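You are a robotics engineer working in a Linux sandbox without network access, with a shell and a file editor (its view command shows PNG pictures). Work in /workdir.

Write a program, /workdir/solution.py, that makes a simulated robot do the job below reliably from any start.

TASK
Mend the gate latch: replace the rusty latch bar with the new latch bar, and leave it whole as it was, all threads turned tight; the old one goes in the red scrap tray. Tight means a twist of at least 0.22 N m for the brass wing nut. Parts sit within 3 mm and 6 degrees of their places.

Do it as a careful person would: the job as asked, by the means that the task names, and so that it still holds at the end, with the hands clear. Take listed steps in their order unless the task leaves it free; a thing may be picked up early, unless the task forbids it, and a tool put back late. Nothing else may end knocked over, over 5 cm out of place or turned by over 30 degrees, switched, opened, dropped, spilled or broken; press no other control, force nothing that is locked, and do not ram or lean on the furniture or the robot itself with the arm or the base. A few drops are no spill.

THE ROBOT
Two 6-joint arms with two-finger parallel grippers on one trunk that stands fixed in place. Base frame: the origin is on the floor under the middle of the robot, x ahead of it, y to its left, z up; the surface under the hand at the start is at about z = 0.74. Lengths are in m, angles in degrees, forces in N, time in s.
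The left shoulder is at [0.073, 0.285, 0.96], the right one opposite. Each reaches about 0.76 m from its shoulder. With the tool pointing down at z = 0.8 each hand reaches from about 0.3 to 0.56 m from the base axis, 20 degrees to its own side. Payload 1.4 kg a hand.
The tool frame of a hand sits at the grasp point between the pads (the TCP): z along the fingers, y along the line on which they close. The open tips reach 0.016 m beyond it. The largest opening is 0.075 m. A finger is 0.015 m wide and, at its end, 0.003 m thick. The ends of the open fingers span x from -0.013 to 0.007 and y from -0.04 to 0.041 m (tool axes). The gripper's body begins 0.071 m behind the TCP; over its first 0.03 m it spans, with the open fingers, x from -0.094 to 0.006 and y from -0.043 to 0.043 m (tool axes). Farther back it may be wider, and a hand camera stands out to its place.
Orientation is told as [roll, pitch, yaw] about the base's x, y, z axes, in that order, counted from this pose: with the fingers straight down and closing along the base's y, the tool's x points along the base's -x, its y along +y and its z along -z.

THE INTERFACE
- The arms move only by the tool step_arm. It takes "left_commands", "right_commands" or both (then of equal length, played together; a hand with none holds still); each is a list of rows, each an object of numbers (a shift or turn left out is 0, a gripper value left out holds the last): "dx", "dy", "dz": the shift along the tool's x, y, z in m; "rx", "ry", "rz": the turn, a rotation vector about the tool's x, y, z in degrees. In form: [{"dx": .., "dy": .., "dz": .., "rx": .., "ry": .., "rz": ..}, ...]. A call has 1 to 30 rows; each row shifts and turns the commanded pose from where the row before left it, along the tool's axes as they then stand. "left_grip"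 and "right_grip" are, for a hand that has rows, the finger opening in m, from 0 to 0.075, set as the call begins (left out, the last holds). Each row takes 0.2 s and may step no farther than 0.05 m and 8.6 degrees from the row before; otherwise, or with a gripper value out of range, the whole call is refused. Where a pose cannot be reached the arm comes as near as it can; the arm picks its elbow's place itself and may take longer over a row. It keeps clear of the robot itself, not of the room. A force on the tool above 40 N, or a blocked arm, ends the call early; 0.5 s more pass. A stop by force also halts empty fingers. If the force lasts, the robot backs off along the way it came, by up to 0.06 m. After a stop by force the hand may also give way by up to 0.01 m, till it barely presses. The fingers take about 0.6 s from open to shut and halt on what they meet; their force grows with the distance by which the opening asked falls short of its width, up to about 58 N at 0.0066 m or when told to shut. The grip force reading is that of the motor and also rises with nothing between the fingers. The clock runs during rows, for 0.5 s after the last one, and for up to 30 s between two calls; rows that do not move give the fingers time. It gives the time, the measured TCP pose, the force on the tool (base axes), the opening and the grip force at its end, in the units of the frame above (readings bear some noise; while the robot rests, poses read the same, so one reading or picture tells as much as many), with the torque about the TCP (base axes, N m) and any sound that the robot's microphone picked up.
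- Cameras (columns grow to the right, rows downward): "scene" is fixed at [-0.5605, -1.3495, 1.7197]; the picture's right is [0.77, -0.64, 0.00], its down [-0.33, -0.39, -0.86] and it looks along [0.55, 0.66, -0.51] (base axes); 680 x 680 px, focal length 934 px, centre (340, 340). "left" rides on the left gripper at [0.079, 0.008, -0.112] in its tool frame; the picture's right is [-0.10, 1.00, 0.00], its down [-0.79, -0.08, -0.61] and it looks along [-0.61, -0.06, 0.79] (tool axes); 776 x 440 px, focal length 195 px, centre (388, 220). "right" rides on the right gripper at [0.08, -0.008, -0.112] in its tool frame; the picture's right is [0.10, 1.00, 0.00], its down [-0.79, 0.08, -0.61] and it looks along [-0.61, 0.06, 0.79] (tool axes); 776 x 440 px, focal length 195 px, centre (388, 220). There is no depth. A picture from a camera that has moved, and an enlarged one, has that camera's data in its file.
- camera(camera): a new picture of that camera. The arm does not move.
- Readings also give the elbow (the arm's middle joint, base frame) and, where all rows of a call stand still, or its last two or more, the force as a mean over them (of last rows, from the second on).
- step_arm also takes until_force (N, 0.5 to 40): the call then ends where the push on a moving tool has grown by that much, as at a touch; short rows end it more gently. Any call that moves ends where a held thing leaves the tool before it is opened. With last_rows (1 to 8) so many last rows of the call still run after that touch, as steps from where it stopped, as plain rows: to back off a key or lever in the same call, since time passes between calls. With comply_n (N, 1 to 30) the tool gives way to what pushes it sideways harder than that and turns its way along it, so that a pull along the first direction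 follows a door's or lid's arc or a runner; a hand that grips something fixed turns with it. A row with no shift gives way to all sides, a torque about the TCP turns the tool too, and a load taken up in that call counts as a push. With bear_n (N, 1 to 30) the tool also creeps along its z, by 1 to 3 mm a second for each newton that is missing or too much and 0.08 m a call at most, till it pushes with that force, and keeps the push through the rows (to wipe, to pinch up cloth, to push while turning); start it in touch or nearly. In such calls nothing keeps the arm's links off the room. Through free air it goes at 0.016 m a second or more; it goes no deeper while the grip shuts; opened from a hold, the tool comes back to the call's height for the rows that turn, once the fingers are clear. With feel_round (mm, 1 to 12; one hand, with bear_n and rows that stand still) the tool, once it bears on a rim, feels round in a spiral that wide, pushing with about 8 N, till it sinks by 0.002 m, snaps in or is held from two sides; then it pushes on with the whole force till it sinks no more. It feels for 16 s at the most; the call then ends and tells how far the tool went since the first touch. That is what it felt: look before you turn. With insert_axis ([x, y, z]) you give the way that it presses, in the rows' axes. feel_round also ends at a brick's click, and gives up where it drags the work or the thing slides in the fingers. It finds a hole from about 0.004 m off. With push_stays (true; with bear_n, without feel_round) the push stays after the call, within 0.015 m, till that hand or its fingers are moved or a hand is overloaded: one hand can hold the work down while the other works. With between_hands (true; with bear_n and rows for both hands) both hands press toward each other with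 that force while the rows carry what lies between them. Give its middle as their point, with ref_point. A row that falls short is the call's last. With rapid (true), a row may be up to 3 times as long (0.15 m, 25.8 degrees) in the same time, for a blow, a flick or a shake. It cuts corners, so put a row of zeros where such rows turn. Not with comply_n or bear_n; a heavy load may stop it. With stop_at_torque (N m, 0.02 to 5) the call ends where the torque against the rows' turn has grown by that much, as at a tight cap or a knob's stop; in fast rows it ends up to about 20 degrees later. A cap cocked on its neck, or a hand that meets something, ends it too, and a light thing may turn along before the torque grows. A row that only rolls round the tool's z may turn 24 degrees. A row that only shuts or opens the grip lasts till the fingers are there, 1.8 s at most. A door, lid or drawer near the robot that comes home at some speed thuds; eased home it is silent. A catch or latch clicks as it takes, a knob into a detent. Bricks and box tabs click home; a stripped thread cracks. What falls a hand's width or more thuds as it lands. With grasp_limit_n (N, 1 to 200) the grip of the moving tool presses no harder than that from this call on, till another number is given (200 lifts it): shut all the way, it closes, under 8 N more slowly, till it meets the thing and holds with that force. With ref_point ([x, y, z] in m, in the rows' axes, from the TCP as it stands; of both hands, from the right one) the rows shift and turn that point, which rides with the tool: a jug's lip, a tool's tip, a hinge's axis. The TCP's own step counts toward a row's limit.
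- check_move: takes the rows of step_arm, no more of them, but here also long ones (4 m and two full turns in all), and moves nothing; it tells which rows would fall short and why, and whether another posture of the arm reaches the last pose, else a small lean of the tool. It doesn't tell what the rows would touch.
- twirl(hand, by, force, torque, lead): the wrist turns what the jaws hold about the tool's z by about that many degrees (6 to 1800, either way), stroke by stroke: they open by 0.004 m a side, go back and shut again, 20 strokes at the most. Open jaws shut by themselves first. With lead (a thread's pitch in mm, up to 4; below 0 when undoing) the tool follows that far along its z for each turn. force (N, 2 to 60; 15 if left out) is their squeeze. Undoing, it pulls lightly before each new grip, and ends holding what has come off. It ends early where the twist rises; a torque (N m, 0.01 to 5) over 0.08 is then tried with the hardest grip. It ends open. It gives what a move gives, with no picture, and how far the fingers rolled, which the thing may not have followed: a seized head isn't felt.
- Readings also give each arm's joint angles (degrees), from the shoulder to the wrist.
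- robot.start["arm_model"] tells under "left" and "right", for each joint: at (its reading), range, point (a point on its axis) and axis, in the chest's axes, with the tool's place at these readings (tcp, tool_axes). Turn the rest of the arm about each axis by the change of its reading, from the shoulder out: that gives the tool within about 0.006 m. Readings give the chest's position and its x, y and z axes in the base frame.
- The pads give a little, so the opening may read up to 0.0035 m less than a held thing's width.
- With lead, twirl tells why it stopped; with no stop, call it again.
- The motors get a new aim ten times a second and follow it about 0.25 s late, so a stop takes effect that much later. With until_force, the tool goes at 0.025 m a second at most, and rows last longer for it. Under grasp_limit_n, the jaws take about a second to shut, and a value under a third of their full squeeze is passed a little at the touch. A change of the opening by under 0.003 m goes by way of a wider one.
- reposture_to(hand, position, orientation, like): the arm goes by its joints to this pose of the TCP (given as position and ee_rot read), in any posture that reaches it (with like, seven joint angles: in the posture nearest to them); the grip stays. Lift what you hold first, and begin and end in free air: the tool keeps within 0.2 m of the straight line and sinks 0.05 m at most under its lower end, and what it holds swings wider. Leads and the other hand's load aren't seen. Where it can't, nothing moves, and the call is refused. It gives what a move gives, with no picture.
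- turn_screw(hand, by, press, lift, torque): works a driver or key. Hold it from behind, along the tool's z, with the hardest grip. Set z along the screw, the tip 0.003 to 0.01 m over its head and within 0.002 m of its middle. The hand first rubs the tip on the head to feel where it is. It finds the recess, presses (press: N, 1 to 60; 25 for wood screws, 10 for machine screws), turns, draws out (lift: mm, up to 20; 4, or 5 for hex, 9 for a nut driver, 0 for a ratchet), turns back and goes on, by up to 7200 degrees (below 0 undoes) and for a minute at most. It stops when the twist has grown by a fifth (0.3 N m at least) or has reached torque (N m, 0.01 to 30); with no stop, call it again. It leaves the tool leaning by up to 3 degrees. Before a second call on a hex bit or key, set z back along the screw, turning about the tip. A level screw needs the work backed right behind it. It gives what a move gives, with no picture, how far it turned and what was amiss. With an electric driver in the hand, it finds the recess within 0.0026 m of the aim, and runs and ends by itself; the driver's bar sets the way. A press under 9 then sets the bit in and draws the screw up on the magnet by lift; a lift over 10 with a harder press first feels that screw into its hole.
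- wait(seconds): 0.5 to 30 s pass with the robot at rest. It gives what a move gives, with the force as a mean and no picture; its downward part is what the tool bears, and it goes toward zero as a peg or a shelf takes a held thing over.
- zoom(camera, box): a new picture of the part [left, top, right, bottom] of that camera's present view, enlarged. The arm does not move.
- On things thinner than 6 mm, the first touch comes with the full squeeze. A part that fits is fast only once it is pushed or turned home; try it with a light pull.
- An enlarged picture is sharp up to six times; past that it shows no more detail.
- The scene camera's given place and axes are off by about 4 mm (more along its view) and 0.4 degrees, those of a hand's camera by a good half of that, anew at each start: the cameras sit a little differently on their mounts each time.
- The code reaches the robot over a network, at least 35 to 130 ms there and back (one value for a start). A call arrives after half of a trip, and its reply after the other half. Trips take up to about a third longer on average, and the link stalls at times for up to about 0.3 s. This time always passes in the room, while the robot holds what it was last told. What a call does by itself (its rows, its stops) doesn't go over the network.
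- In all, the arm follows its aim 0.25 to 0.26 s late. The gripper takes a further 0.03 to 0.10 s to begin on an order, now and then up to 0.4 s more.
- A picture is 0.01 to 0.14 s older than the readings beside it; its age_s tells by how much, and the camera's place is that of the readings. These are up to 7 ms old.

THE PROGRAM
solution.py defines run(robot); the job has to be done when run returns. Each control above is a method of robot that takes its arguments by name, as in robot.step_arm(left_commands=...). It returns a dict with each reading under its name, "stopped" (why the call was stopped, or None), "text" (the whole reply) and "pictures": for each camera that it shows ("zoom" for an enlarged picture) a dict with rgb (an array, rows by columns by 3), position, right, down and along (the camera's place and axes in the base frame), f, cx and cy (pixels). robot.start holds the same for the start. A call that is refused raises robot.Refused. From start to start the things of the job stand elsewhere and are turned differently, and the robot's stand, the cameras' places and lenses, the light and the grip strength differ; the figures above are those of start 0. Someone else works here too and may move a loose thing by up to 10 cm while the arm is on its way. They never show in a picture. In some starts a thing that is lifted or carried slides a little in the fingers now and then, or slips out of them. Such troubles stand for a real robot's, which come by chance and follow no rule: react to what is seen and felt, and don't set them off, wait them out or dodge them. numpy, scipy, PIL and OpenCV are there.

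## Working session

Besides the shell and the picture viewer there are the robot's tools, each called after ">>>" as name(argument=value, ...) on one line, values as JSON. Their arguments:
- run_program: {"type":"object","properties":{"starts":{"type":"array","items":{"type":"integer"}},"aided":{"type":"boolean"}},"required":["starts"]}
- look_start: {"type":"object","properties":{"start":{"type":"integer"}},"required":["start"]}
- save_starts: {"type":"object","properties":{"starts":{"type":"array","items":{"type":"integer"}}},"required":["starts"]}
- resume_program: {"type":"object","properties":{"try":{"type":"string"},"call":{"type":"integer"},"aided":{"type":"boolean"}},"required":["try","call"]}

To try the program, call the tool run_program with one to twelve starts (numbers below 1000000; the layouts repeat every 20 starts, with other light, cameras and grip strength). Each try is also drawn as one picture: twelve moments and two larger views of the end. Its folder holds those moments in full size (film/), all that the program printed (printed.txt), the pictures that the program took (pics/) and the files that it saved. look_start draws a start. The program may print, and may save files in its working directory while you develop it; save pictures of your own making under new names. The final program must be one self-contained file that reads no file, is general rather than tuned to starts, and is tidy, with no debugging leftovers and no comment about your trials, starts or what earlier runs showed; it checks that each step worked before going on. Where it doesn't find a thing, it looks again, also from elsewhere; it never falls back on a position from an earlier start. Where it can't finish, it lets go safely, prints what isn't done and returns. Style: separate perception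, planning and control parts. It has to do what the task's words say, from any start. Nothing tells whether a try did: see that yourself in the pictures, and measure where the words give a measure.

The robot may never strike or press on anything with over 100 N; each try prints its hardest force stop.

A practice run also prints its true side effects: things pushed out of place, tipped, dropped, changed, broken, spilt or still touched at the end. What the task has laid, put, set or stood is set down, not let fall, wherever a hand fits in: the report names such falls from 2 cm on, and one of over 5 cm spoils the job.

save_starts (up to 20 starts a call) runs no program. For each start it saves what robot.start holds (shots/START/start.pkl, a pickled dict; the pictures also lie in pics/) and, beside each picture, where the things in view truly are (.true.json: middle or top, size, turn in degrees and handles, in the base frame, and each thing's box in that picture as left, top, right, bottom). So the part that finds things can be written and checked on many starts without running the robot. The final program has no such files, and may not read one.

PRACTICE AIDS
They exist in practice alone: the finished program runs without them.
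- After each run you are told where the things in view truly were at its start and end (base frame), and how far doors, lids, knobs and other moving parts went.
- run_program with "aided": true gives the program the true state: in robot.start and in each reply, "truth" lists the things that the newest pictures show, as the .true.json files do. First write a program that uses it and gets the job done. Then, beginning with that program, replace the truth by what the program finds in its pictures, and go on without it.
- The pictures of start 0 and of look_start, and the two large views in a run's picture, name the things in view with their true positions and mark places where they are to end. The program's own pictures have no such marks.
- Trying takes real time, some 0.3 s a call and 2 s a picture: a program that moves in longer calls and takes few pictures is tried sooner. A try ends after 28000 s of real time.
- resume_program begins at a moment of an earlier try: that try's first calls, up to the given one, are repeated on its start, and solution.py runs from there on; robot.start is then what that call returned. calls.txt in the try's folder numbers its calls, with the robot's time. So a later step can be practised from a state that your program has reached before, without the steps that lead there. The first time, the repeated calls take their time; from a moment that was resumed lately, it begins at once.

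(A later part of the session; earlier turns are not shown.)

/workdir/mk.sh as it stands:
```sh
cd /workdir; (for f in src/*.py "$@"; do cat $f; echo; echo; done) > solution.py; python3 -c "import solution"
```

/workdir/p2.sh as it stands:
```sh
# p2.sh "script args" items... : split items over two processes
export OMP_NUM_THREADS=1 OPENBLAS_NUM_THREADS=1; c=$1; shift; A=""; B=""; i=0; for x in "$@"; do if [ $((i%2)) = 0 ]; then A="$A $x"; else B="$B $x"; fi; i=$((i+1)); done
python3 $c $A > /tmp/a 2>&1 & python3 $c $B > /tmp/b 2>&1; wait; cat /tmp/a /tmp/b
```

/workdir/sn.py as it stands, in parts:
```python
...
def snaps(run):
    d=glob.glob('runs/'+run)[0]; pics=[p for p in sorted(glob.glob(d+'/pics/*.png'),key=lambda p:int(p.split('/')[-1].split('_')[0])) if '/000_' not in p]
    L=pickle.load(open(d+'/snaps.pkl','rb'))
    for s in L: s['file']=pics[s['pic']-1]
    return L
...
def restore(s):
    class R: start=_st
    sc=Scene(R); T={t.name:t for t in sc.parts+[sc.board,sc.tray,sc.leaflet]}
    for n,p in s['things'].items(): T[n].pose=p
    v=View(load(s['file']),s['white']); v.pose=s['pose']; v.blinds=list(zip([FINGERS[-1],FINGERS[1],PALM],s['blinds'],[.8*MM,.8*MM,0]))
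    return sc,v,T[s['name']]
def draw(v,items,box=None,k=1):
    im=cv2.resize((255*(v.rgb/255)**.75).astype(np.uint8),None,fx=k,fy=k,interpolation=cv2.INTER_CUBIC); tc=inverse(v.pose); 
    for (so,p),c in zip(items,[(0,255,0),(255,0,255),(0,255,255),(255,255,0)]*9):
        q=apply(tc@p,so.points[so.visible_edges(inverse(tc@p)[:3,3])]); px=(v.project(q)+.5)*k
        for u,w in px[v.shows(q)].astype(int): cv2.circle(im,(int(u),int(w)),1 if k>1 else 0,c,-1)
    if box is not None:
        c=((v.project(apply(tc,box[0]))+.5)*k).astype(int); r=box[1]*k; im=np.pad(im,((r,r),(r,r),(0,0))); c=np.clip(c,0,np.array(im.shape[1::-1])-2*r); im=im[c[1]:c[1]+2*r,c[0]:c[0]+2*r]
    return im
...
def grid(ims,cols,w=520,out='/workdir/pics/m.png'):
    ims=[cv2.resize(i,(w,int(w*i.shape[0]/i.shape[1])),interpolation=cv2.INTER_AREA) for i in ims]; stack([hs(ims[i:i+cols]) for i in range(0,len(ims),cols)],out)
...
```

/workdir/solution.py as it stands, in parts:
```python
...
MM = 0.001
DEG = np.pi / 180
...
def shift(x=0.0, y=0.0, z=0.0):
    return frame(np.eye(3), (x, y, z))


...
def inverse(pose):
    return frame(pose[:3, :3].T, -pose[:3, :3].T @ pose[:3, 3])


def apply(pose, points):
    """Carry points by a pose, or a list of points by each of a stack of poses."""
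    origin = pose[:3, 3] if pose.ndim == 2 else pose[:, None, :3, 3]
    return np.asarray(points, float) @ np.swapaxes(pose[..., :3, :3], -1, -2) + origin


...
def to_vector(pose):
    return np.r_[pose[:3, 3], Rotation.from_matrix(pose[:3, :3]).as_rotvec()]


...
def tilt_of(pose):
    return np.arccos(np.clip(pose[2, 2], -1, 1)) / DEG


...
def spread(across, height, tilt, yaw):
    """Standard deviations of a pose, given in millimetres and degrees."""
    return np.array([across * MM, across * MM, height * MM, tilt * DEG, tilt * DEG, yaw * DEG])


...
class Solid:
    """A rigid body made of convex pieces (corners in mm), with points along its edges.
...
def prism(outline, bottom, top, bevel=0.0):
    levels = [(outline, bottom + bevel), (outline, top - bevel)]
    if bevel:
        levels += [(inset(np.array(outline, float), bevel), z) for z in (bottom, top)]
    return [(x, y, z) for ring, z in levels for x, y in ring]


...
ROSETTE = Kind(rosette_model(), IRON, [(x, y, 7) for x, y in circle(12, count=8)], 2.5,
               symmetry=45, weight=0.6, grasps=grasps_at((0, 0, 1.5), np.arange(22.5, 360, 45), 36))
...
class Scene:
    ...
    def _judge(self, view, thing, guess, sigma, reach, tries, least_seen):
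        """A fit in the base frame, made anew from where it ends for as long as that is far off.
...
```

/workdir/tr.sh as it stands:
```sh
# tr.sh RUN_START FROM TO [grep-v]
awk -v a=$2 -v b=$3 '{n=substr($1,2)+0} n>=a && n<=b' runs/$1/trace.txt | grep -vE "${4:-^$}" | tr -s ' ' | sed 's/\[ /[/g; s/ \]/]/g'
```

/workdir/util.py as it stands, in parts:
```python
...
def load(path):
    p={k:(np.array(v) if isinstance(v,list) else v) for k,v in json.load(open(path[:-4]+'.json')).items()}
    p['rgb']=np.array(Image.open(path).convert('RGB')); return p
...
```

View /workdir/pics/m.png

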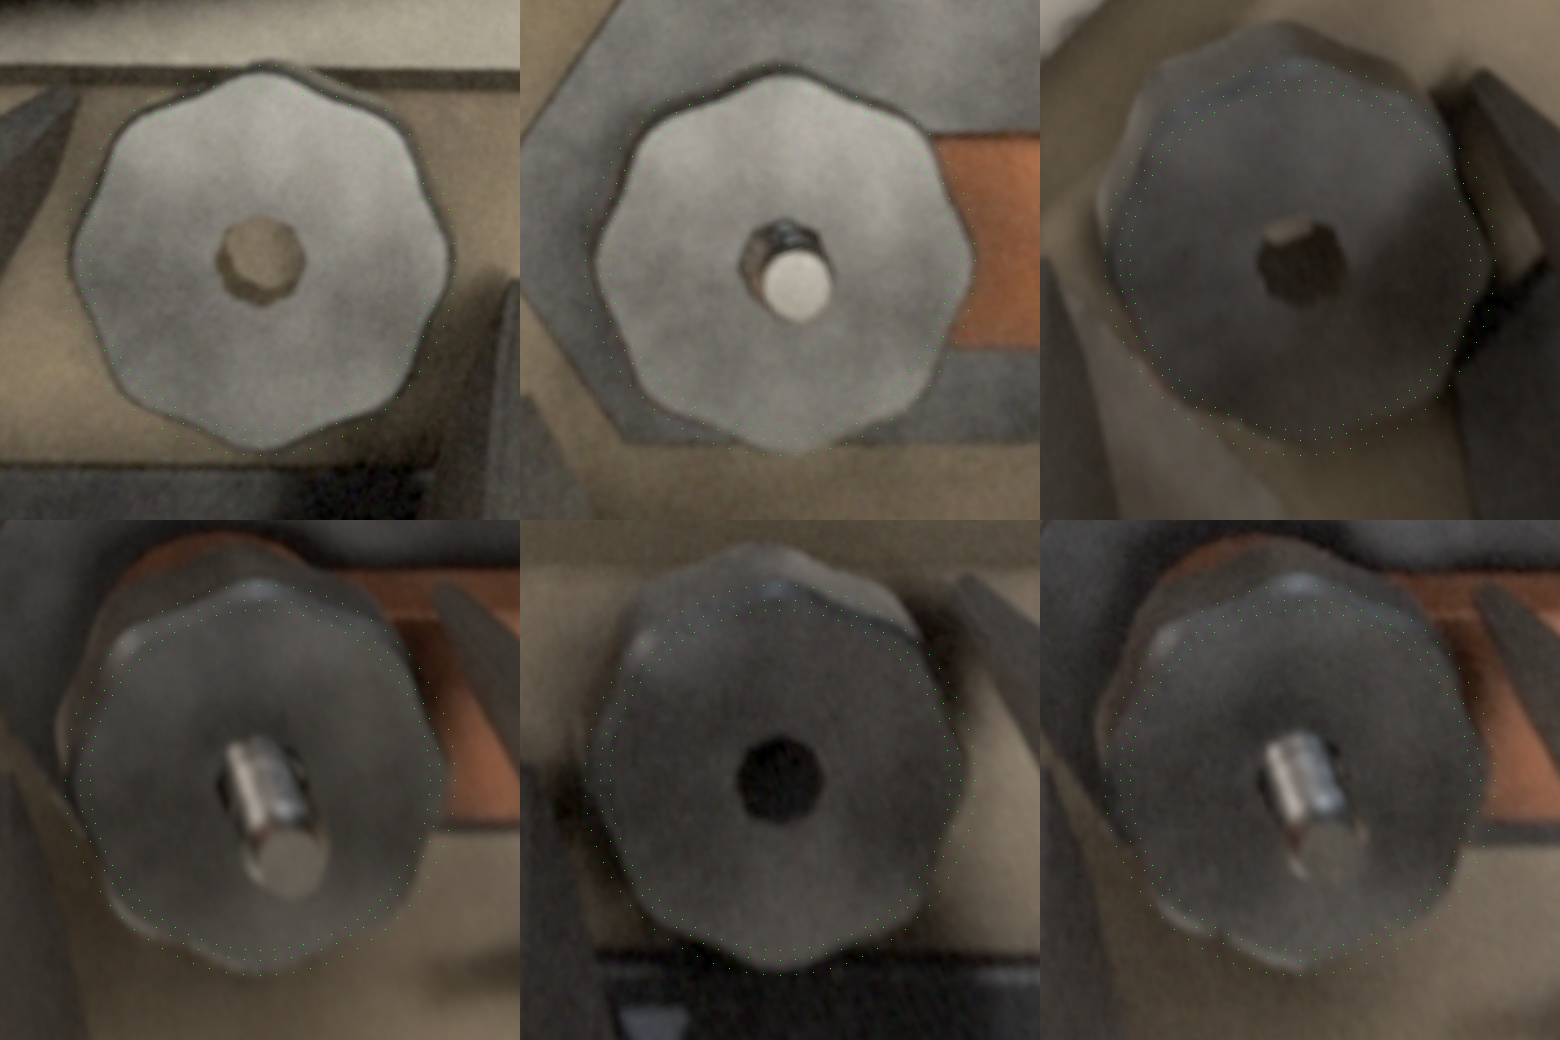

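```bash
cd /workdir; cat > t56.py <<'EOF'
from sn import *
import solution as S
def wavy(rv,rl,al,bev=.8,cr=2,mid=None):
    half=[(-22.5,rv),(-al,rl),(al,rl),(22.5,rv)]
    return Solid([prism([(r*np.cos((a+b+c)*DEG),r*np.sin((a+b+c)*DEG)) for c in(0,180) for a,r in half],0,8,bev) for b in range(0,180,45)],[(0,0,8,4.35,1)],creases=cr)
M={'old':ROSETTE.solid,'17.8/19.4/5':wavy(17.8,19.4,5),'17.5/19.4/5':wavy(17.5,19.4,5),'17.8/19.6/4':wavy(17.8,19.6,4),'18/19.5/4':wavy(18,19.5,4),'17.8/19.4/5c1':wavy(17.8,19.4,5,cr=1),'17.8/19.4/5b.6':wavy(17.8,19.4,5,.6),'17.8/19.2/6':wavy(17.8,19.2,6)}
D=[]
for r in (89,82,86,83,90,95,88,92):
    D+=[(s,restore(s)) for s in [s for s in snaps(f'016_start{r}') if s['name']=='rosette' and s['tag']=='measure'][::2]]
for k in list(M)[int(sys.argv[1])::2]:
    ROSETTE.solid=M[k]; R=[]
    for s,(sc,v,th) in D:
        a=s['args']; g=a[1][0] if len(a)>1 else th.pose; sig=a[0] if a else spread(3,1.5,1.5,4)
        f=sc._judge(v,th,g,sig,3.5*MM,8,.25); T={t['name']:t for t in s['truth']}
        if 'iron rosette' not in T: continue
        e=(apply(f.pose,th.kind.solid.middle)-T['iron rosette']['centre'])*1e3; R.append((f.support,e[2],tilt_of(f.pose)-T['iron rosette']['tilt'],f.count))
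    R=np.array(R); print(k,len(M[k].points),len(R),'sup',np.percentile(R[:,0],[0,5,20,50]).round(2).tolist(),'z',np.percentile(R[:,1],[0,10,50,90,100]),'tilt',np.percentile(abs(R[:,2]),[50,90,100]),flush=True)
EOF
time sh p2.sh t56.py 0 1
```

```text
old 328 70 sup [0.7, 0.74, 0.81, 0.87] z [-6.4 -0.4  0.1  0.8  1.8] tilt [0.6 1.8 5. ]
17.5/19.4/5 408 70 sup [0.57, 0.6, 0.7, 0.75] z [-3.   0.7  1.9  2.9  3.4] tilt [0.9 1.6 6.3]
18/19.5/4 392 70 sup [0.56, 0.6, 0.67, 0.73] z [-4.5  0.2  1.1  1.7  2.3] tilt [0.6 1.6 5.1]
17.8/19.4/5b.6 392 70 sup [0.63, 0.69, 0.73, 0.78] z [-4.2 -0.4  0.6  1.9  2.6] tilt [0.9 2.8 6.1]
17.8/19.4/5 408 70 sup [0.57, 0.59, 0.68, 0.74] z [-4.8  0.3  1.5  2.4  2.9] tilt [0.8 1.9 6.2]
17.8/19.6/4 392 70 sup [0.55, 0.59, 0.65, 0.72] z [-3.6  0.2  1.1  2.1  2.6] tilt [0.8 2.  5.9]
17.8/19.4/5c1 408 70 sup [0.68, 0.77, 0.83, 0.89] z [-6.4 -4.6  0.6  2.4  3.8] tilt [1.3 4.5 7. ]
17.8/19.2/6 392 70 sup [0.58, 0.59, 0.65, 0.73] z [-4.6 -0.3  1.7  2.9  3.6] tilt [0.8 1.9 7.9]
real	1m8.389s
user	1m57.794s
sys	0m3.443s
```

```bash
cd /workdir; sh tr.sh 016_start87 412 460 "align" | cut -c1-170 | grep -v "let_go\|recover"; python3 - <<'EOF'
import pickle
for r,n in (('87',422),('87',439),('83',498),('99',332),('90',514)):
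    L=pickle.load(open(f'runs/016_start{r}/log.pkl','rb')); o=L[n-1][2]; print(r,n,len(L[n-1][1]['right_commands']),o['stopped'],o['right_opening'],[l for l in o['text'].split('\n') if 'sound' in l], L[n-3][2]['right_gripper_force'])
EOF
```

```text
[412 631s] measure new bar True [(0.86, 190)] [-0.4 0.9 -0. 0.1 -0.2] err[0.7 -0.9 0.5] yaw0.6 tilt0
[412 631s] == fit rosette
[412 631s] -- grab rosette 
[412 631s] transfer right [0.3 -8.3 2.5] [0. -8. -42.7] c0.4
[413 633s] arm r 4 at [461.5 -95.6 817. 0.2 -8.1 2.6] off [0.8 0.4 -0.7 -0. 0.2 0.1] o47.3 F [2.3 1.6 0.9] T-0.01
[414 633s] measure rosette True [(0.92, 163)] [51.6 46.6 -17.1 0.3 45.1] err[-0.1 0.2 -0.1] yaw-0.2 tilt0
[415 635s] arm r 5 at [459.4 -95.9 785.6 0.2 -8.1 2.4] off [-1.4 0. -0.3 0. 0. 0.1] o47.3 F [1.1 0.3 1.] T0.01
[416 635s] measure rosette True [(0.83, 156)] [51.5 46.7 -17.3 0.3 45.1] err[0.1 0.2 -0.3] yaw-0.1 tilt0
[417 637s] arm r 1 at [463.3 -94.4 785.9 0.3 -8.6 2.3] off [2.5 1.6 0.3 0.3 -0.3 0.] o47.3 F [3.5 2.1 0.5] T0.00
[418 638s] arm r 1 at [461. -95.8 784.8 0.1 -8.2 2.4] off [0.1 0.2 -0.9 0. 0.1 0.1] o47.3 F [3.9 1.6 -0.5] T0.01
[419 639s] arm r 1 at [459.2 -96.8 785.2 -0.1 -7.8 2.4] off [-1.7 -0.9 -0.5 -0.2 0.5 0.] o34.2 F [2.8 1.7 -0.4] T-0.03
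[419 639s] -- lift right
[420 640s] arm r 3 at [459.5 -96.7 794.1 -0.2 -7.7 2.4] off [-1.3 -0.7 -3.6 -0.3 0.5 0.] o34.2 F [-0.2 0.9 -3.] T0.00
[421 640s] measure rosette True [(0.87, 117)] [52.7 46.4 -8.7 0.7 45.4] err[0.5 0.2 -0.7] yaw1.1 tilt0
[421 640s] -- thread_on right 
[422 642s] !! ['stopped in row 10 (right hand): the held thing left the tool; the commanded pose is now the measured one']
[422 642s] TROUBLE the rosette has slipped out of the fingers
[423 643s] arm r 1 at [441.5 -56.9 833.8 -0.3 -7.4 -23.8] off [-4.1 -1.6 -3.9 -0.6 0.6 0.2] o0.0 F [-2.5 -1.5 -0.7] T0.01
[424 644s] arm r 1 at [441.3 -56.7 833.7 -0.3 -7.4 -23.8] off [-4.3 -1.5 -4.1 -0.6 0.6 0.2] o12.0 F [0.6 0.4 -0.6] T0.02
[425 646s] arm r 4 at [442.7 -56.6 868.5 -0.2 -7.7 -23.8] off [-2.9 -1.3 -1.2 -0.6 0.3 0.1] o12.0 F [-1.4 -1.5 -2.1] T0.00
[425 646s] == find rosette
[426 647s] arm r 5 at [448.2 -60.1 899. -0.5 0.3 0.] off [-1.4 -3.2 -1. -0.5 0.3 0.] o75.0 F [-5. -2.8 -1.4] T-0.02
[427 647s] seek rosette 0.93 [(0.93, 169), (0.91, 169), (0.91, 168)] [51.3 39.8 -14.3 4.8 38.3] err[0.1 -0.3 0.7] yaw1.1 tilt5
[427 647s] == fit rosette
[427 647s] -- grab rosette 
[427 647s] transfer right [4.5 -1.6 85.5] [0. -0. 47.3] c0.6
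[428 650s] arm r 1 at [448.7 -60.2 898.1 -0.5 0.4 -0.1] off [-0.9 -3.3 -1.9 -0.5 0.4 -0.1] o47.0 F [0.4 0.2 -0.2] T-0.03
[429 652s] arm r 10 at [456.5 -96.4 819.2 4.8 -1.1 85.5] off [-2.5 -1.2 -0.9 -0.5 0.3 0.] o47.0 F [-4.8 -3.7 -0.2] T-0.03
[430 652s] measure rosette True [(0.96, 164)] [51.4 40.2 -15.3 4.5 37.7] err[0.4 -0.4 -0.3] yaw0.4 tilt5
[431 654s] arm r 5 at [460. -95.2 789.3 4. -1.5 85.1] off [0.9 0.1 2.2 -0. -0.2 0.2] o47.0 F [-0.7 0.1 2.4] T0.03
[432 654s] measure rosette True [(0.92, 163)] [51.8 40.1 -15.8 4.6 37.5] err[0.1 -0.7 -0.8] yaw0.2 tilt5
[433 655s] arm r 1 at [459.5 -95.7 788.5 4.1 -1.3 85.1] off [0.6 0. 1.9 -0.2 -0.2 0.4] o47.0 F [-1.7 -1.2 3.] T-0.01
[434 656s] arm r 1 at [459.3 -94.6 787.8 4.3 -1.8 84.8] off [0.4 1.1 1.1 0.2 -0. 0.2] o47.0 F [-3. -1. 2.1] T0.02
[435 657s] arm r 1 at [459.5 -96.7 787.6 4.2 -1.3 84.4] off [0.6 -1. 1. -0.2 -0.1 -0.2] o47.0 F [0.2 -0.5 0.4] T0.04
[436 658s] arm r 1 at [459.4 -97.1 787.5 4.3 -1.4 84.4] off [0.5 -1.4 0.9 -0.1 -0. -0.2] o34.2 F [-0.7 0.2 1.3] T0.01
[436 658s] -- lift right
[437 659s] arm r 3 at [460.5 -96.9 798.3 4.1 -1.4 84.3] off [1.5 -1.2 -0.3 -0.2 -0.2 -0.4] o34.2 F [4.1 1.9 -1.2] T0.02
[438 659s] measure rosette True [(0.92, 122)] [50.8 41.4 -5. 5.1 37.7] err[-0.2 -0.3 0.] yaw0.4 tilt5
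[438 659s] -- thread_on right 
[439 662s] !! ['stopped in row 10 (right hand): the held thing left the tool; the commanded pose is now the measured one']
[439 662s] TROUBLE the rosette has slipped out of the fingers
[440 663s] arm r 1 at [442.4 -54.9 835.6 0.9 -0. 59.5] off [-1.6 -1. -0.9 -0.2 0.4 0.] o0.0 F [-5.5 -4.1 -0.1] T-0.02
[441 664s] arm r 1 at [442.9 -53.9 836.3 0.8 -0.2 59.5] off [-1.1 0.1 -0.2 -0.1 0.2 0.] o12.0 F [-0.6 -0.9 -0.3] T-0.03
[442 665s] arm r 4 at [444.4 -52.8 869.7 0.7 -0.5 59.5] off [0.4 1.2 1.2 0. -0.1 0.1] o12.0 F [-0.6 -0.1 -1.8] T-0.02
[442 665s] == find rosette
[443 668s] arm r 7 at [446.6 -52.2 900.3 0.2 0.1 0.1] off [1.3 -0.8 0.3 0.2 0.1 0.1] o75.0 F [4.8 3.2 1.4] T0.04
[444 668s] seek rosette 0.93 [(0.93, 164), (0.93, 164), (0.93, 164)] [45. 35.8 -15.2 5.5 32.9] err[0.7 0.1 -0.2] yaw0.7 tilt6
[444 668s] == fit rosette
[444 668s] -- grab rosette 
[444 668s] transfer right [1.2 -10.6 -10.1] [0. -16. -42.7] c1.7
[445 670s] arm r 1 at [443.7 -54.3 897.8 -0.2 1. -0.2] off [-1.6 -2.9 -2.2 -0.2 1. -0.2] o47.0 F [-4.7 -1.6 -1.7] T0.04
[446 671s] arm r 5 at [455.2 -87.2 820.9 1.5 -10.4 -10.2] off [1.9 -1.6 0.6 0.4 0.2 -0.1] o47.0 F [1.4 0.1 0.4] T0.03
[447 671s] measure rosette True [(0.88, 149)] [44.9 35.9 -15.4 5.7 33.] err[0.8 0.1 -0.5] yaw0.7 tilt6
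[448 673s] arm r 5 at [454.5 -86.8 790.8 1.9 -10.6 -10.3] off [1.1 -1.2 2.8 0.4 -0.2 -0.1] o47.0 F [-0.1 0.8 2.7] T-0.04
[449 673s] measure rosette True [(0.87, 138)] [45. 35.8 -15.2 5.2 32.9] err[0.7 0.2 -0.2] yaw0.7 tilt6
[450 674s] arm r 1 at [454.1 -86.6 790.3 1.3 -10.6 -10.3] off [0.8 -1.2 2. 0.6 0.1 -0.3] o47.0 F [-2.6 -1.9 -0.1] T0.02
[451 675s] arm r 1 at [452.9 -82.8 790.2 0.9 -11.2 -9.9] off [-0.4 2.6 2. 0.1 -0.4 0.1] o47.0 F [-2.9 -3.2 -0.1] T-0.03
[452 676s] arm r 1 at [452.1 -82.8 789.8 0.9 -11.1 -9.7] off [-1.2 2.6 1.6 0.1 -0.3 0.3] o47.0 F [-2.4 -1.2 0.8] T-0.01
[453 677s] arm r 1 at [452.5 -83.3 788.9 0.7 -10.7 -9.7] off [-0.7 2.1 0.6 -0. 0.1 0.2] o34.2 F [-3.8 -1.8 0.1] T-0.06
[453 677s] -- lift right
[454 678s] arm r 3 at [454.7 -83.6 802. 0.9 -11.2 -10.] off [1.5 1.8 1.7 0.2 -0.5 0.] o34.2 F [0.7 1.3 -1.8] T-0.05
[455 678s] measure rosette True [(0.96, 109)] [41.8 37.8 -2.6 5.5 32.8] err[0.7 0.4 -0.7] yaw0.6 tilt6
[455 678s] -- thread_on right 
[456 681s] arm r 10 at [433.4 -23.8 833.7 0.3 -16.2 -42.5] off [0.1 2.7 1.7 0.6 -0.1 0.1] o34.2 F [-1.8 -1.8 -0.3] T0.03
[457 681s] measure rosette True [(0.95, 109)] [-2.5 -1.9 29.6 1. 0.4] err[-0.5 -0.2 -0.4] yaw1.1 tilt1
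[458 682s] arm r 3 at [432. -25.7 826.9 -0.1 -16.5 -42.6] off [-1.4 0.7 3. 0.4 0. 0.] o34.2 F [-1. -1.2 0.7] T0.01
[459 682s] measure rosette True [(0.96, 109)] [-0.2 -1.4 23.3 0.4 0.2] err[0.1 -0.5 -0.7] yaw1.0 tilt0
[460 683s] arm r 1 at [433.5 -24.8 824.9 -0. -16.5 -42.9] off [0.2 1.5 1.8 0.4 -0.1 0.] o34.2 F [-2.6 -2.9 -1.5] T0.04
87 422 12 stopped in row 10 (right hand): the held thing left the tool; the commanded pose is now the measured one 0.0 [] 59.9
87 439 11 stopped in row 10 (right hand): the held thing left the tool; the commanded pose is now the measured one 0.0 [] 60.1
83 498 12 stopped in row 10 (right hand): the held thing left the tool; the commanded pose is now the measured one 0.0 [] 56.1
99 332 9 stopped in row 7 (right hand): the held thing left the tool; the commanded pose is now the measured one 0.0 [] 56.3Traceback (most recent call last):
  File "<stdin>", line 3, in <module>
KeyError: 'right_gripper_force'
```

```bash
cd /workdir; grep -c "== " runs/*/trace.txt | awk -F: '$2>12{print $1}' | wc -l; for f in runs/0{09,10,11,12,16}_*/trace.txt; do grep -A1 "left the tool" $f | grep -v "^--" | paste - - | sed "s#^#$(echo $f | cut -c6-16) #; s/: the held thing left the tool; the commanded pose is now the measured one//; s/has slipped out of the fingers//" | cut -c1-140; done
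```

```text
57
009_start1/ [389 587s] !! ['stopped in row 9 (right hand)']	[389 587s] TROUBLE the right arm fell short: stopped in row 9 (right hand): the 
009_start1/ [389 587s] == recover	
012_start57 [309 484s] !! ['stopped in row 1 (right hand)']	[309 484s] TROUBLE the right arm fell short: stopped in row 1 (right hand): the 
012_start57 [309 484s] == find strap	
016_start83 [498 729s] !! ['stopped in row 10 (right hand)']	[498 729s] TROUBLE the rosette 
016_start87 [422 642s] !! ['stopped in row 10 (right hand)']	[422 642s] TROUBLE the rosette 
016_start87 [439 662s] !! ['stopped in row 10 (right hand)']	[439 662s] TROUBLE the rosette 
016_start90 [514 738s] !! ['stopped in row 1 (right hand)']	[514 738s] TROUBLE the right arm fell short: stopped in row 1 (right hand): the 
016_start90 [514 738s] == find strap	
016_start99 [332 510s] !! ['stopped in row 7 (right hand)']	[332 510s] TROUBLE the rosette 
```

```bash
cd /workdir; sh tr.sh 016_start90 500 520 "align" | cut -c1-170 | grep -v "let_go\|recover"; echo;  sh tr.sh 016_start99 326 338 "align" | cut -c1-170 | grep -v "let_go\|recover"; echo; sh tr.sh 016_start83 494 504 "align" | cut -c1-170 | grep -v "let_go\|recover"
```

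```text
[500 722s] arm r 1 at [309.8 -1.4 807.5 -1.4 7.1 -45.4] off [-0.1 -0.4 1.2 -0.1 0.1 0.] o34.1 F [-2.1 -1.4 -0.6] T-0.04
[501 722s] arm r 1 at [310.1 -1.2 807.5 -1.3 7.1 -45.4] off [0.2 -0.1 1.2 -0. 0. 0.] o46.2 F [-2.1 -0.6 0.5] T0.02
[502 724s] arm r 4 at [310.7 -1.6 837. -1.3 7.2 -45.5] off [0.8 -0.6 -1.4 0. 0.2 -0.1] o46.2 F [-0.2 0.6 -1.3] T0.00
[503 724s] measure rosette True [(0.79, 142)] [-0.4 0.8 0. 1.4 0.6] err[-0.5 -1.5 0.] yaw0.7 tilt0
[503 724s] == fit strap
[503 724s] -- grab strap 
[503 724s] transfer right [-0.5 16.8 -23.2] [0. 16. -23.] c5.0
[504 726s] arm r 1 at [311.1 -2.2 837. -1.5 7.1 -45.6] off [1.2 -1.2 -1.3 -0.2 0.2 -0.1] o33.0 F [-0.1 1. -1.2] T0.01
[505 728s] arm r 11 at [206.3 -254.2 818.8 -0.6 16.8 -23.3] off [-0.4 -1.1 -0.6 -0.1 0. -0.1] o33.0 F [0.1 -0.1 0.8] T0.02
[506 728s] measure strap True [(0.97, 151)] [91.1 0.5 -16.8 1.1 -0.1] err[-0.5 -2.4 1.2] yaw-0.1 tilt0
[507 730s] arm r 5 at [205.4 -254.1 787.6 -0.2 17.3 -23.1] off [-1. -0.8 -0.5 -0.2 0.3 0.] o33.0 F [0.8 0.7 1.2] T-0.06
[508 730s] measure strap True [(0.91, 140)] [91.2 0.4 -17.1 1.1 -0.1] err[-0.6 -2.5 0.9] yaw-0.1 tilt0
[509 732s] arm r 1 at [207.1 -253.9 788.1 -0.5 16.9 -23.6] off [0.7 -0.7 0.2 0. -0.1 -0.4] o33.0 F [-1.6 -1.5 0.1] T0.03
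[510 733s] arm r 1 at [207.2 -253.7 788.1 -0.4 16.9 -23.6] off [0.7 -0.5 0.3 0.1 -0.1 -0.4] o17.4 F [-0.8 -0.3 0.4] T-0.03
[510 733s] -- lift right
[511 734s] arm r 3 at [208.9 -252.5 800.8 -0.4 16.6 -23.1] off [2.4 0.7 0.9 -0.1 -0.5 0.1] o17.4 F [-0.3 0.5 -3.1] T0.01
[512 734s] measure strap True [(0.88, 88)] [89.8 1.9 -4.7 1.5 0.5] err[0.3 -1.5 1.3] yaw0.5 tilt0
[512 734s] -- thread_on right 
[513 737s] TROUBLE the strap has slipped out of the fingers
[514 738s] !! ['stopped in row 1 (right hand): the held thing left the tool; the commanded pose is now the measured one']
[514 738s] TROUBLE the right arm fell short: stopped in row 1 (right hand): the held thing left the tool; the commanded pose is now the measured one
[514 738s] == find strap
[515 740s] arm r 5 at [238.7 -163.9 900.8 0.7 -0.4 -0.2] off [0.4 4.4 0.8 0.7 -0.4 -0.2] o75.0 F [1. -0.3 -0.4] T-0.02
[516 740s] seek strap 0.92 [(0.92, 179), (0.9, 179), (0.6, 138)] [24.3 5.6 -0.8 0.4 -1.6] err[0.3 -1.7 0.2] yaw0.4 tilt0
[516 740s] == fit strap
[516 740s] -- grab strap 
[516 740s] transfer right [-0.4 0. -24.6] [0. -0. -23.] c0.4
[517 743s] arm r 1 at [236.8 -165.3 901.9 0.2 -0.2 0.] off [-1.6 3. 1.9 0.2 -0.2 0.] o33.0 F [0.4 -0.1 -1.6] T-0.02
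[518 745s] arm r 5 at [234.3 -190.4 834.3 -0.7 0.3 -24.5] off [0.4 1.6 -0.4 -0.2 0.3 0.2] o33.0 F [0.6 0.9 0.4] T0.01
[519 745s] measure strap True [(0.88, 179)] [24.1 5.6 -0.9 0.3 -1.6] err[0.3 -1.6 0.1] yaw0.4 tilt0
[520 747s] arm r 5 at [233.3 -192.2 802.5 -0.1 0.3 -24.7] off [-0.6 -0.2 -0.1 -0.3 0.3 -0.1] o33.0 F [-0.1 0.8 1.] T0.00

[326 502s] arm r 1 at [326.1 79. 801.4 0.4 -7.8 -11.7] off [-0.4 0.1 -1.9 -0.2 0.2 0.2] o47.0 F [1.1 1.7 -1.3] T0.00
[327 503s] arm r 1 at [326. 78.8 803.5 0.6 -7.9 -11.7] off [-0.5 -0.1 0.2 -0. 0.1 0.2] o47.0 F [2.6 3.2 0.1] T0.05
[328 505s] arm r 1 at [326.1 78.2 803.4 0.6 -8.1 -11.8] off [-0.4 -0.7 0.1 -0. -0.1 0.1] o34.2 F [-0.4 -0.4 0.5] T0.04
[328 505s] -- lift right
[329 506s] arm r 4 at [326. 78.6 816.3 0.5 -8. -12.] off [-0.5 -0.3 -2.1 -0.2 0. -0.1] o34.2 F [0.7 -0.4 -2.] T0.01
[330 508s] arm r 4 at [325.3 79. 831. 0.4 -7.8 -11.8] off [-1.2 0.1 -2.5 -0.2 0.2 0.] o34.2 F [-0.6 -1.1 -1.6] T0.00
[331 508s] measure rosette True [(0.85, 119)] [0.9 -0.4 27.2 0.5 -0.] err[2.8 1.5 0.2] yaw-0.2 tilt0
[331 508s] -- put right 
[331 508s] -- bring right 
[331 508s] transfer right [0.3 -7.8 -12.] [0.7 -8. -12.] c0.2
[332 510s] !! ['stopped in row 7 (right hand): the held thing left the tool; the commanded pose is now the measured one']
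[332 510s] TROUBLE the rosette has slipped out of the fingers
[333 511s] arm r 1 at [375.8 43.7 834.7 0.8 -7.9 -11.9] off [-1.1 -0.2 -1.3 0.2 0.2 0.] o0.0 F [2.3 1.5 -0.1] T-0.04
[334 512s] arm r 1 at [375.9 43.1 834.4 0.6 -8. -11.9] off [-0.9 -0.8 -1.5 -0.1 0.1 -0.1] o12.0 F [-0.8 -0.7 0.5] T0.01
[335 513s] arm r 4 at [376. 43.4 869.2 0.7 -7.9 -11.9] off [-0.9 -0.5 1.3 0. 0.2 0.] o12.0 F [0.4 -0.1 -1.8] T0.01
[335 513s] == find rosette
[336 515s] arm r 4 at [381.3 -6.4 902.8 -0. -0.5 -0.2] off [0.6 0.2 2.8 -0. -0.5 -0.2] o74.5 F [1.5 1.4 0.] T-0.01
[337 515s] seek rosette 0.91 [(0.91, 170), (0.91, 170), (0.91, 170)] [-3.7 51.2 -15.5 1.1 -10.1] err[2.5 1. 1.5] yaw-1.2 tilt180
[337 515s] == scrap rusty bar
[338 521s] arm r 18 at [239.4 -519.8 950. -0. 0.1 -45.1] off [-0.6 0.2 -0. 0.1 0.1 -0.1] o74.5 F [-2.1 2.4 -0.7] T-0.04

[494 724s] arm r 1 at [444.1 55.3 785.2 0.3 -24.3 -4.3] off [-0.5 0.5 -0.5 0.1 -0.1 0.] o47.5 F [-0.3 -0.7 0.1] T0.01
[495 726s] arm r 1 at [443.9 55. 785. 0.2 -24.2 -4.3] off [-0.8 0.2 -0.7 -0.1 0. -0.] o34.2 F [-0.9 -1.4 -0.3] T0.02
[495 726s] -- lift right
[496 727s] arm r 3 at [442.4 53.3 791.5 -0.3 -23.9 -4.3] off [-2.2 -1.5 -6.3 -0.4 0.4 -0.3] o34.2 F [-2. -2.4 -2.4] T0.04
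[497 727s] measure rosette True [(0.87, 116)] [51.7 47. -10.9 0.5 -45.7] err[1. -1. -0.9] yaw0.6 tilt1
[497 727s] -- thread_on right 
[498 729s] !! ['stopped in row 10 (right hand): the held thing left the tool; the commanded pose is now the measured one']
[498 729s] TROUBLE the rosette has slipped out of the fingers
[499 730s] arm r 1 at [433.7 91.4 836.4 0.1 -24.8 22.3] off [-1.5 -0.6 -2.4 -0.2 0.2 0.2] o0.0 F [-5.1 -5.9 -0.4] T0.02
[500 732s] arm r 1 at [433.8 91.4 836.6 0.1 -24.9 22.3] off [-1.4 -0.6 -2.1 -0.2 0.2 0.1] o11.9 F [0. -1.1 -0.2] T0.02
[501 734s] arm r 4 at [433.8 91.8 869.6 0.1 -25. 22.3] off [-1.3 -0.2 -1.2 -0.1 0.1 0.1] o11.9 F [2.9 2.2 -0.7] T-0.01
[501 734s] == find rosette
[502 736s] arm r 5 at [389.7 42.9 899.1 -0.2 -12.3 -0.2] off [-2.2 -1.8 -0.9 -0.2 -0.3 -0.2] o74.9 F [3.4 1.9 -0.1] T0.01
[503 736s] seek rosette 0.87 [(0.87, 163), (0.87, 142), (0.87, 142)] [51.1 45.7 -18. 0.7 -0.7] err[1. -0.8 -1.] yaw-44.4 tilt0
[503 736s] == fit rosette
[503 736s] -- grab rosette 
[503 736s] transfer left [0.1 -24.7 -50.] [0. -24. -49.2] c5.3
[504 742s] arm r 19 at [237. -522.4 947.1 0.2 0.3 -45.1] off [-3. -2.4 -2.9 0.4 0.1 -0.1] o74.9 F [-2. 1.7 -1.5] T-0.03
```

```bash
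cd /workdir; cat > t53.py <<'EOF'
from sn import *
S=[s for s in snaps('016_start99') if s['name']=='rosette']
ims=[]
for s in S[:3]+S[4:7]:
    sc,v,th=restore(s); ims.append(draw(v,[],(s['after'][:3,3],100),2)); print(s['n'],[t.get('tilt') for t in s['truth'] if 'rosette' in t['name']])
grid(ims,3,400)
EOF
python3 t53.py
```

```text
322 [0]
324 [0]
331 [0]
404 [180]
406 [180]
412 [180]
```

View /workdir/pics/m.png

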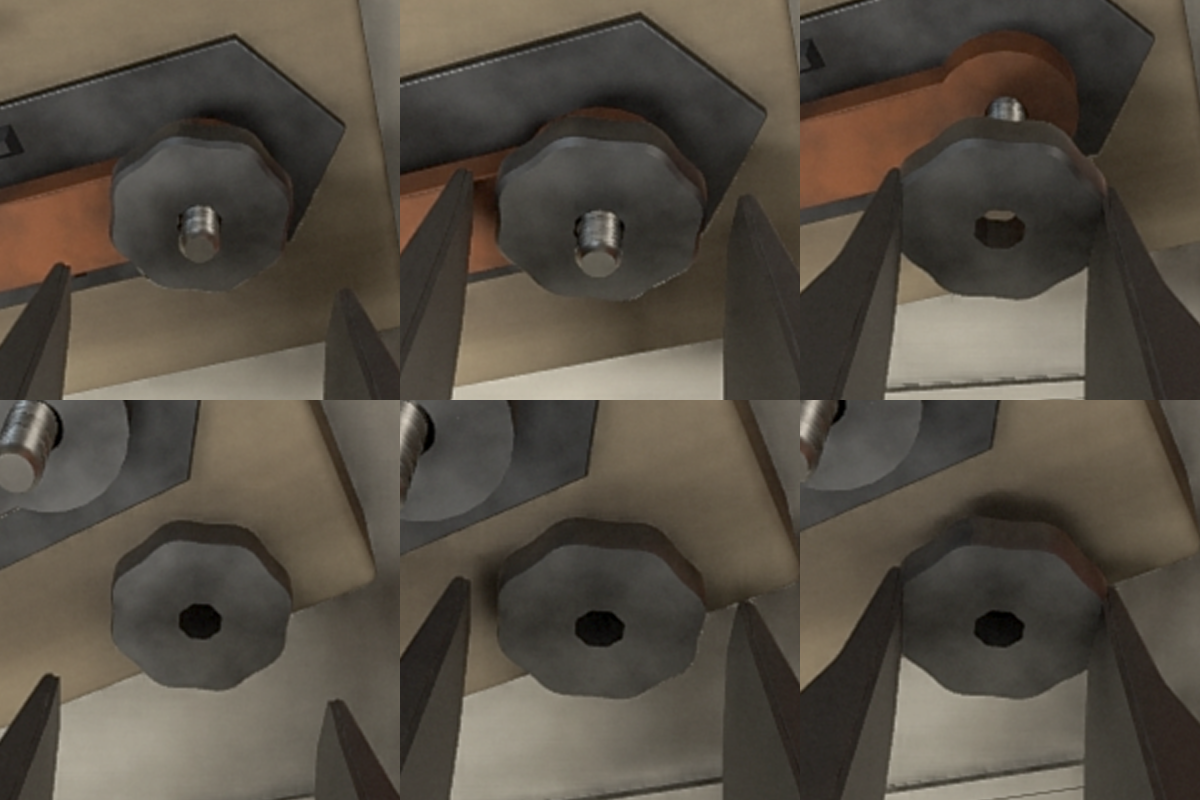

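```bash
cd /workdir; cat > t57.py <<'EOF'
# slides in the hand between consecutive held measurements
import glob,pickle,sys
from solution import *
np.set_printoptions(suppress=True, linewidth=200, precision=1)
for d in sorted(sum((glob.glob(f'runs/{r}_*') for r in sys.argv[1:]),[])):
    try: L=pickle.load(open(d+'/snaps.pkl','rb'))
    except Exception: continue
    prev=None; out=[]
    for s in L:
        if len(s['args'])>1 and s['tag']=='measure':
            if not s.get('ok'): continue
            ih=inverse(s['pose']@s['blinds'][2])@s['after']
            if prev and prev[0]==s['name'] and s['n']-prev[2]<5:
                P=shift(z=.012); v=to_vector(inverse(P)@ih@inverse(prev[1])@P)*[1e3,1e3,1e3,57,57,57]
                if np.linalg.norm(v[:3])>2 or np.linalg.norm(v[3:])>3.5: out.append(f"{s['name'][:5]}@{s['n']}{v.round().astype(int)}")
            prev=s['name'],ih,s['n']
        else: prev=None
    print(d[5:],*out)
EOF
python3 t57.py 010 012 016 | tr -s ' '
```

```text
010_start22
010_start23
010_start25
010_start27
010_start28
010_start29
010_start30
010_start32
010_start34 roset@308[ 3 0 -5 -3 4 -1]
010_start35 roset@311[ -5 0 9 -1 -11 0] rusty@333[ 0 0 5 0 -3 -1] roset@402[ 0 0 1 8 -5 4]
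010_start36
010_start39
012_start40
012_start41
012_start44
012_start45
012_start49 pivot@173[-1 0 2 1 0 1] roset@516[ 2 0 -3 -1 5 0] roset@529[-2 0 2 1 0 0] near @692[ 1 0 -2 1 0 0]
012_start50 roset@399[ 1 0 -1 -5 -2 -2]
012_start51
012_start52
012_start53
012_start56 strap@477[ 0 0 3 0 -1 0]
012_start57 strap@451[ 0 0 3 -1 0 0]
012_start58
016_start80
016_start82
016_start83 new b@467[1 0 3 0 2 3]
016_start86
016_start87 new b@392[0 0 4 0 0 0]
016_start88
016_start89
016_start90
016_start92
016_start94
016_start95
016_start99
```

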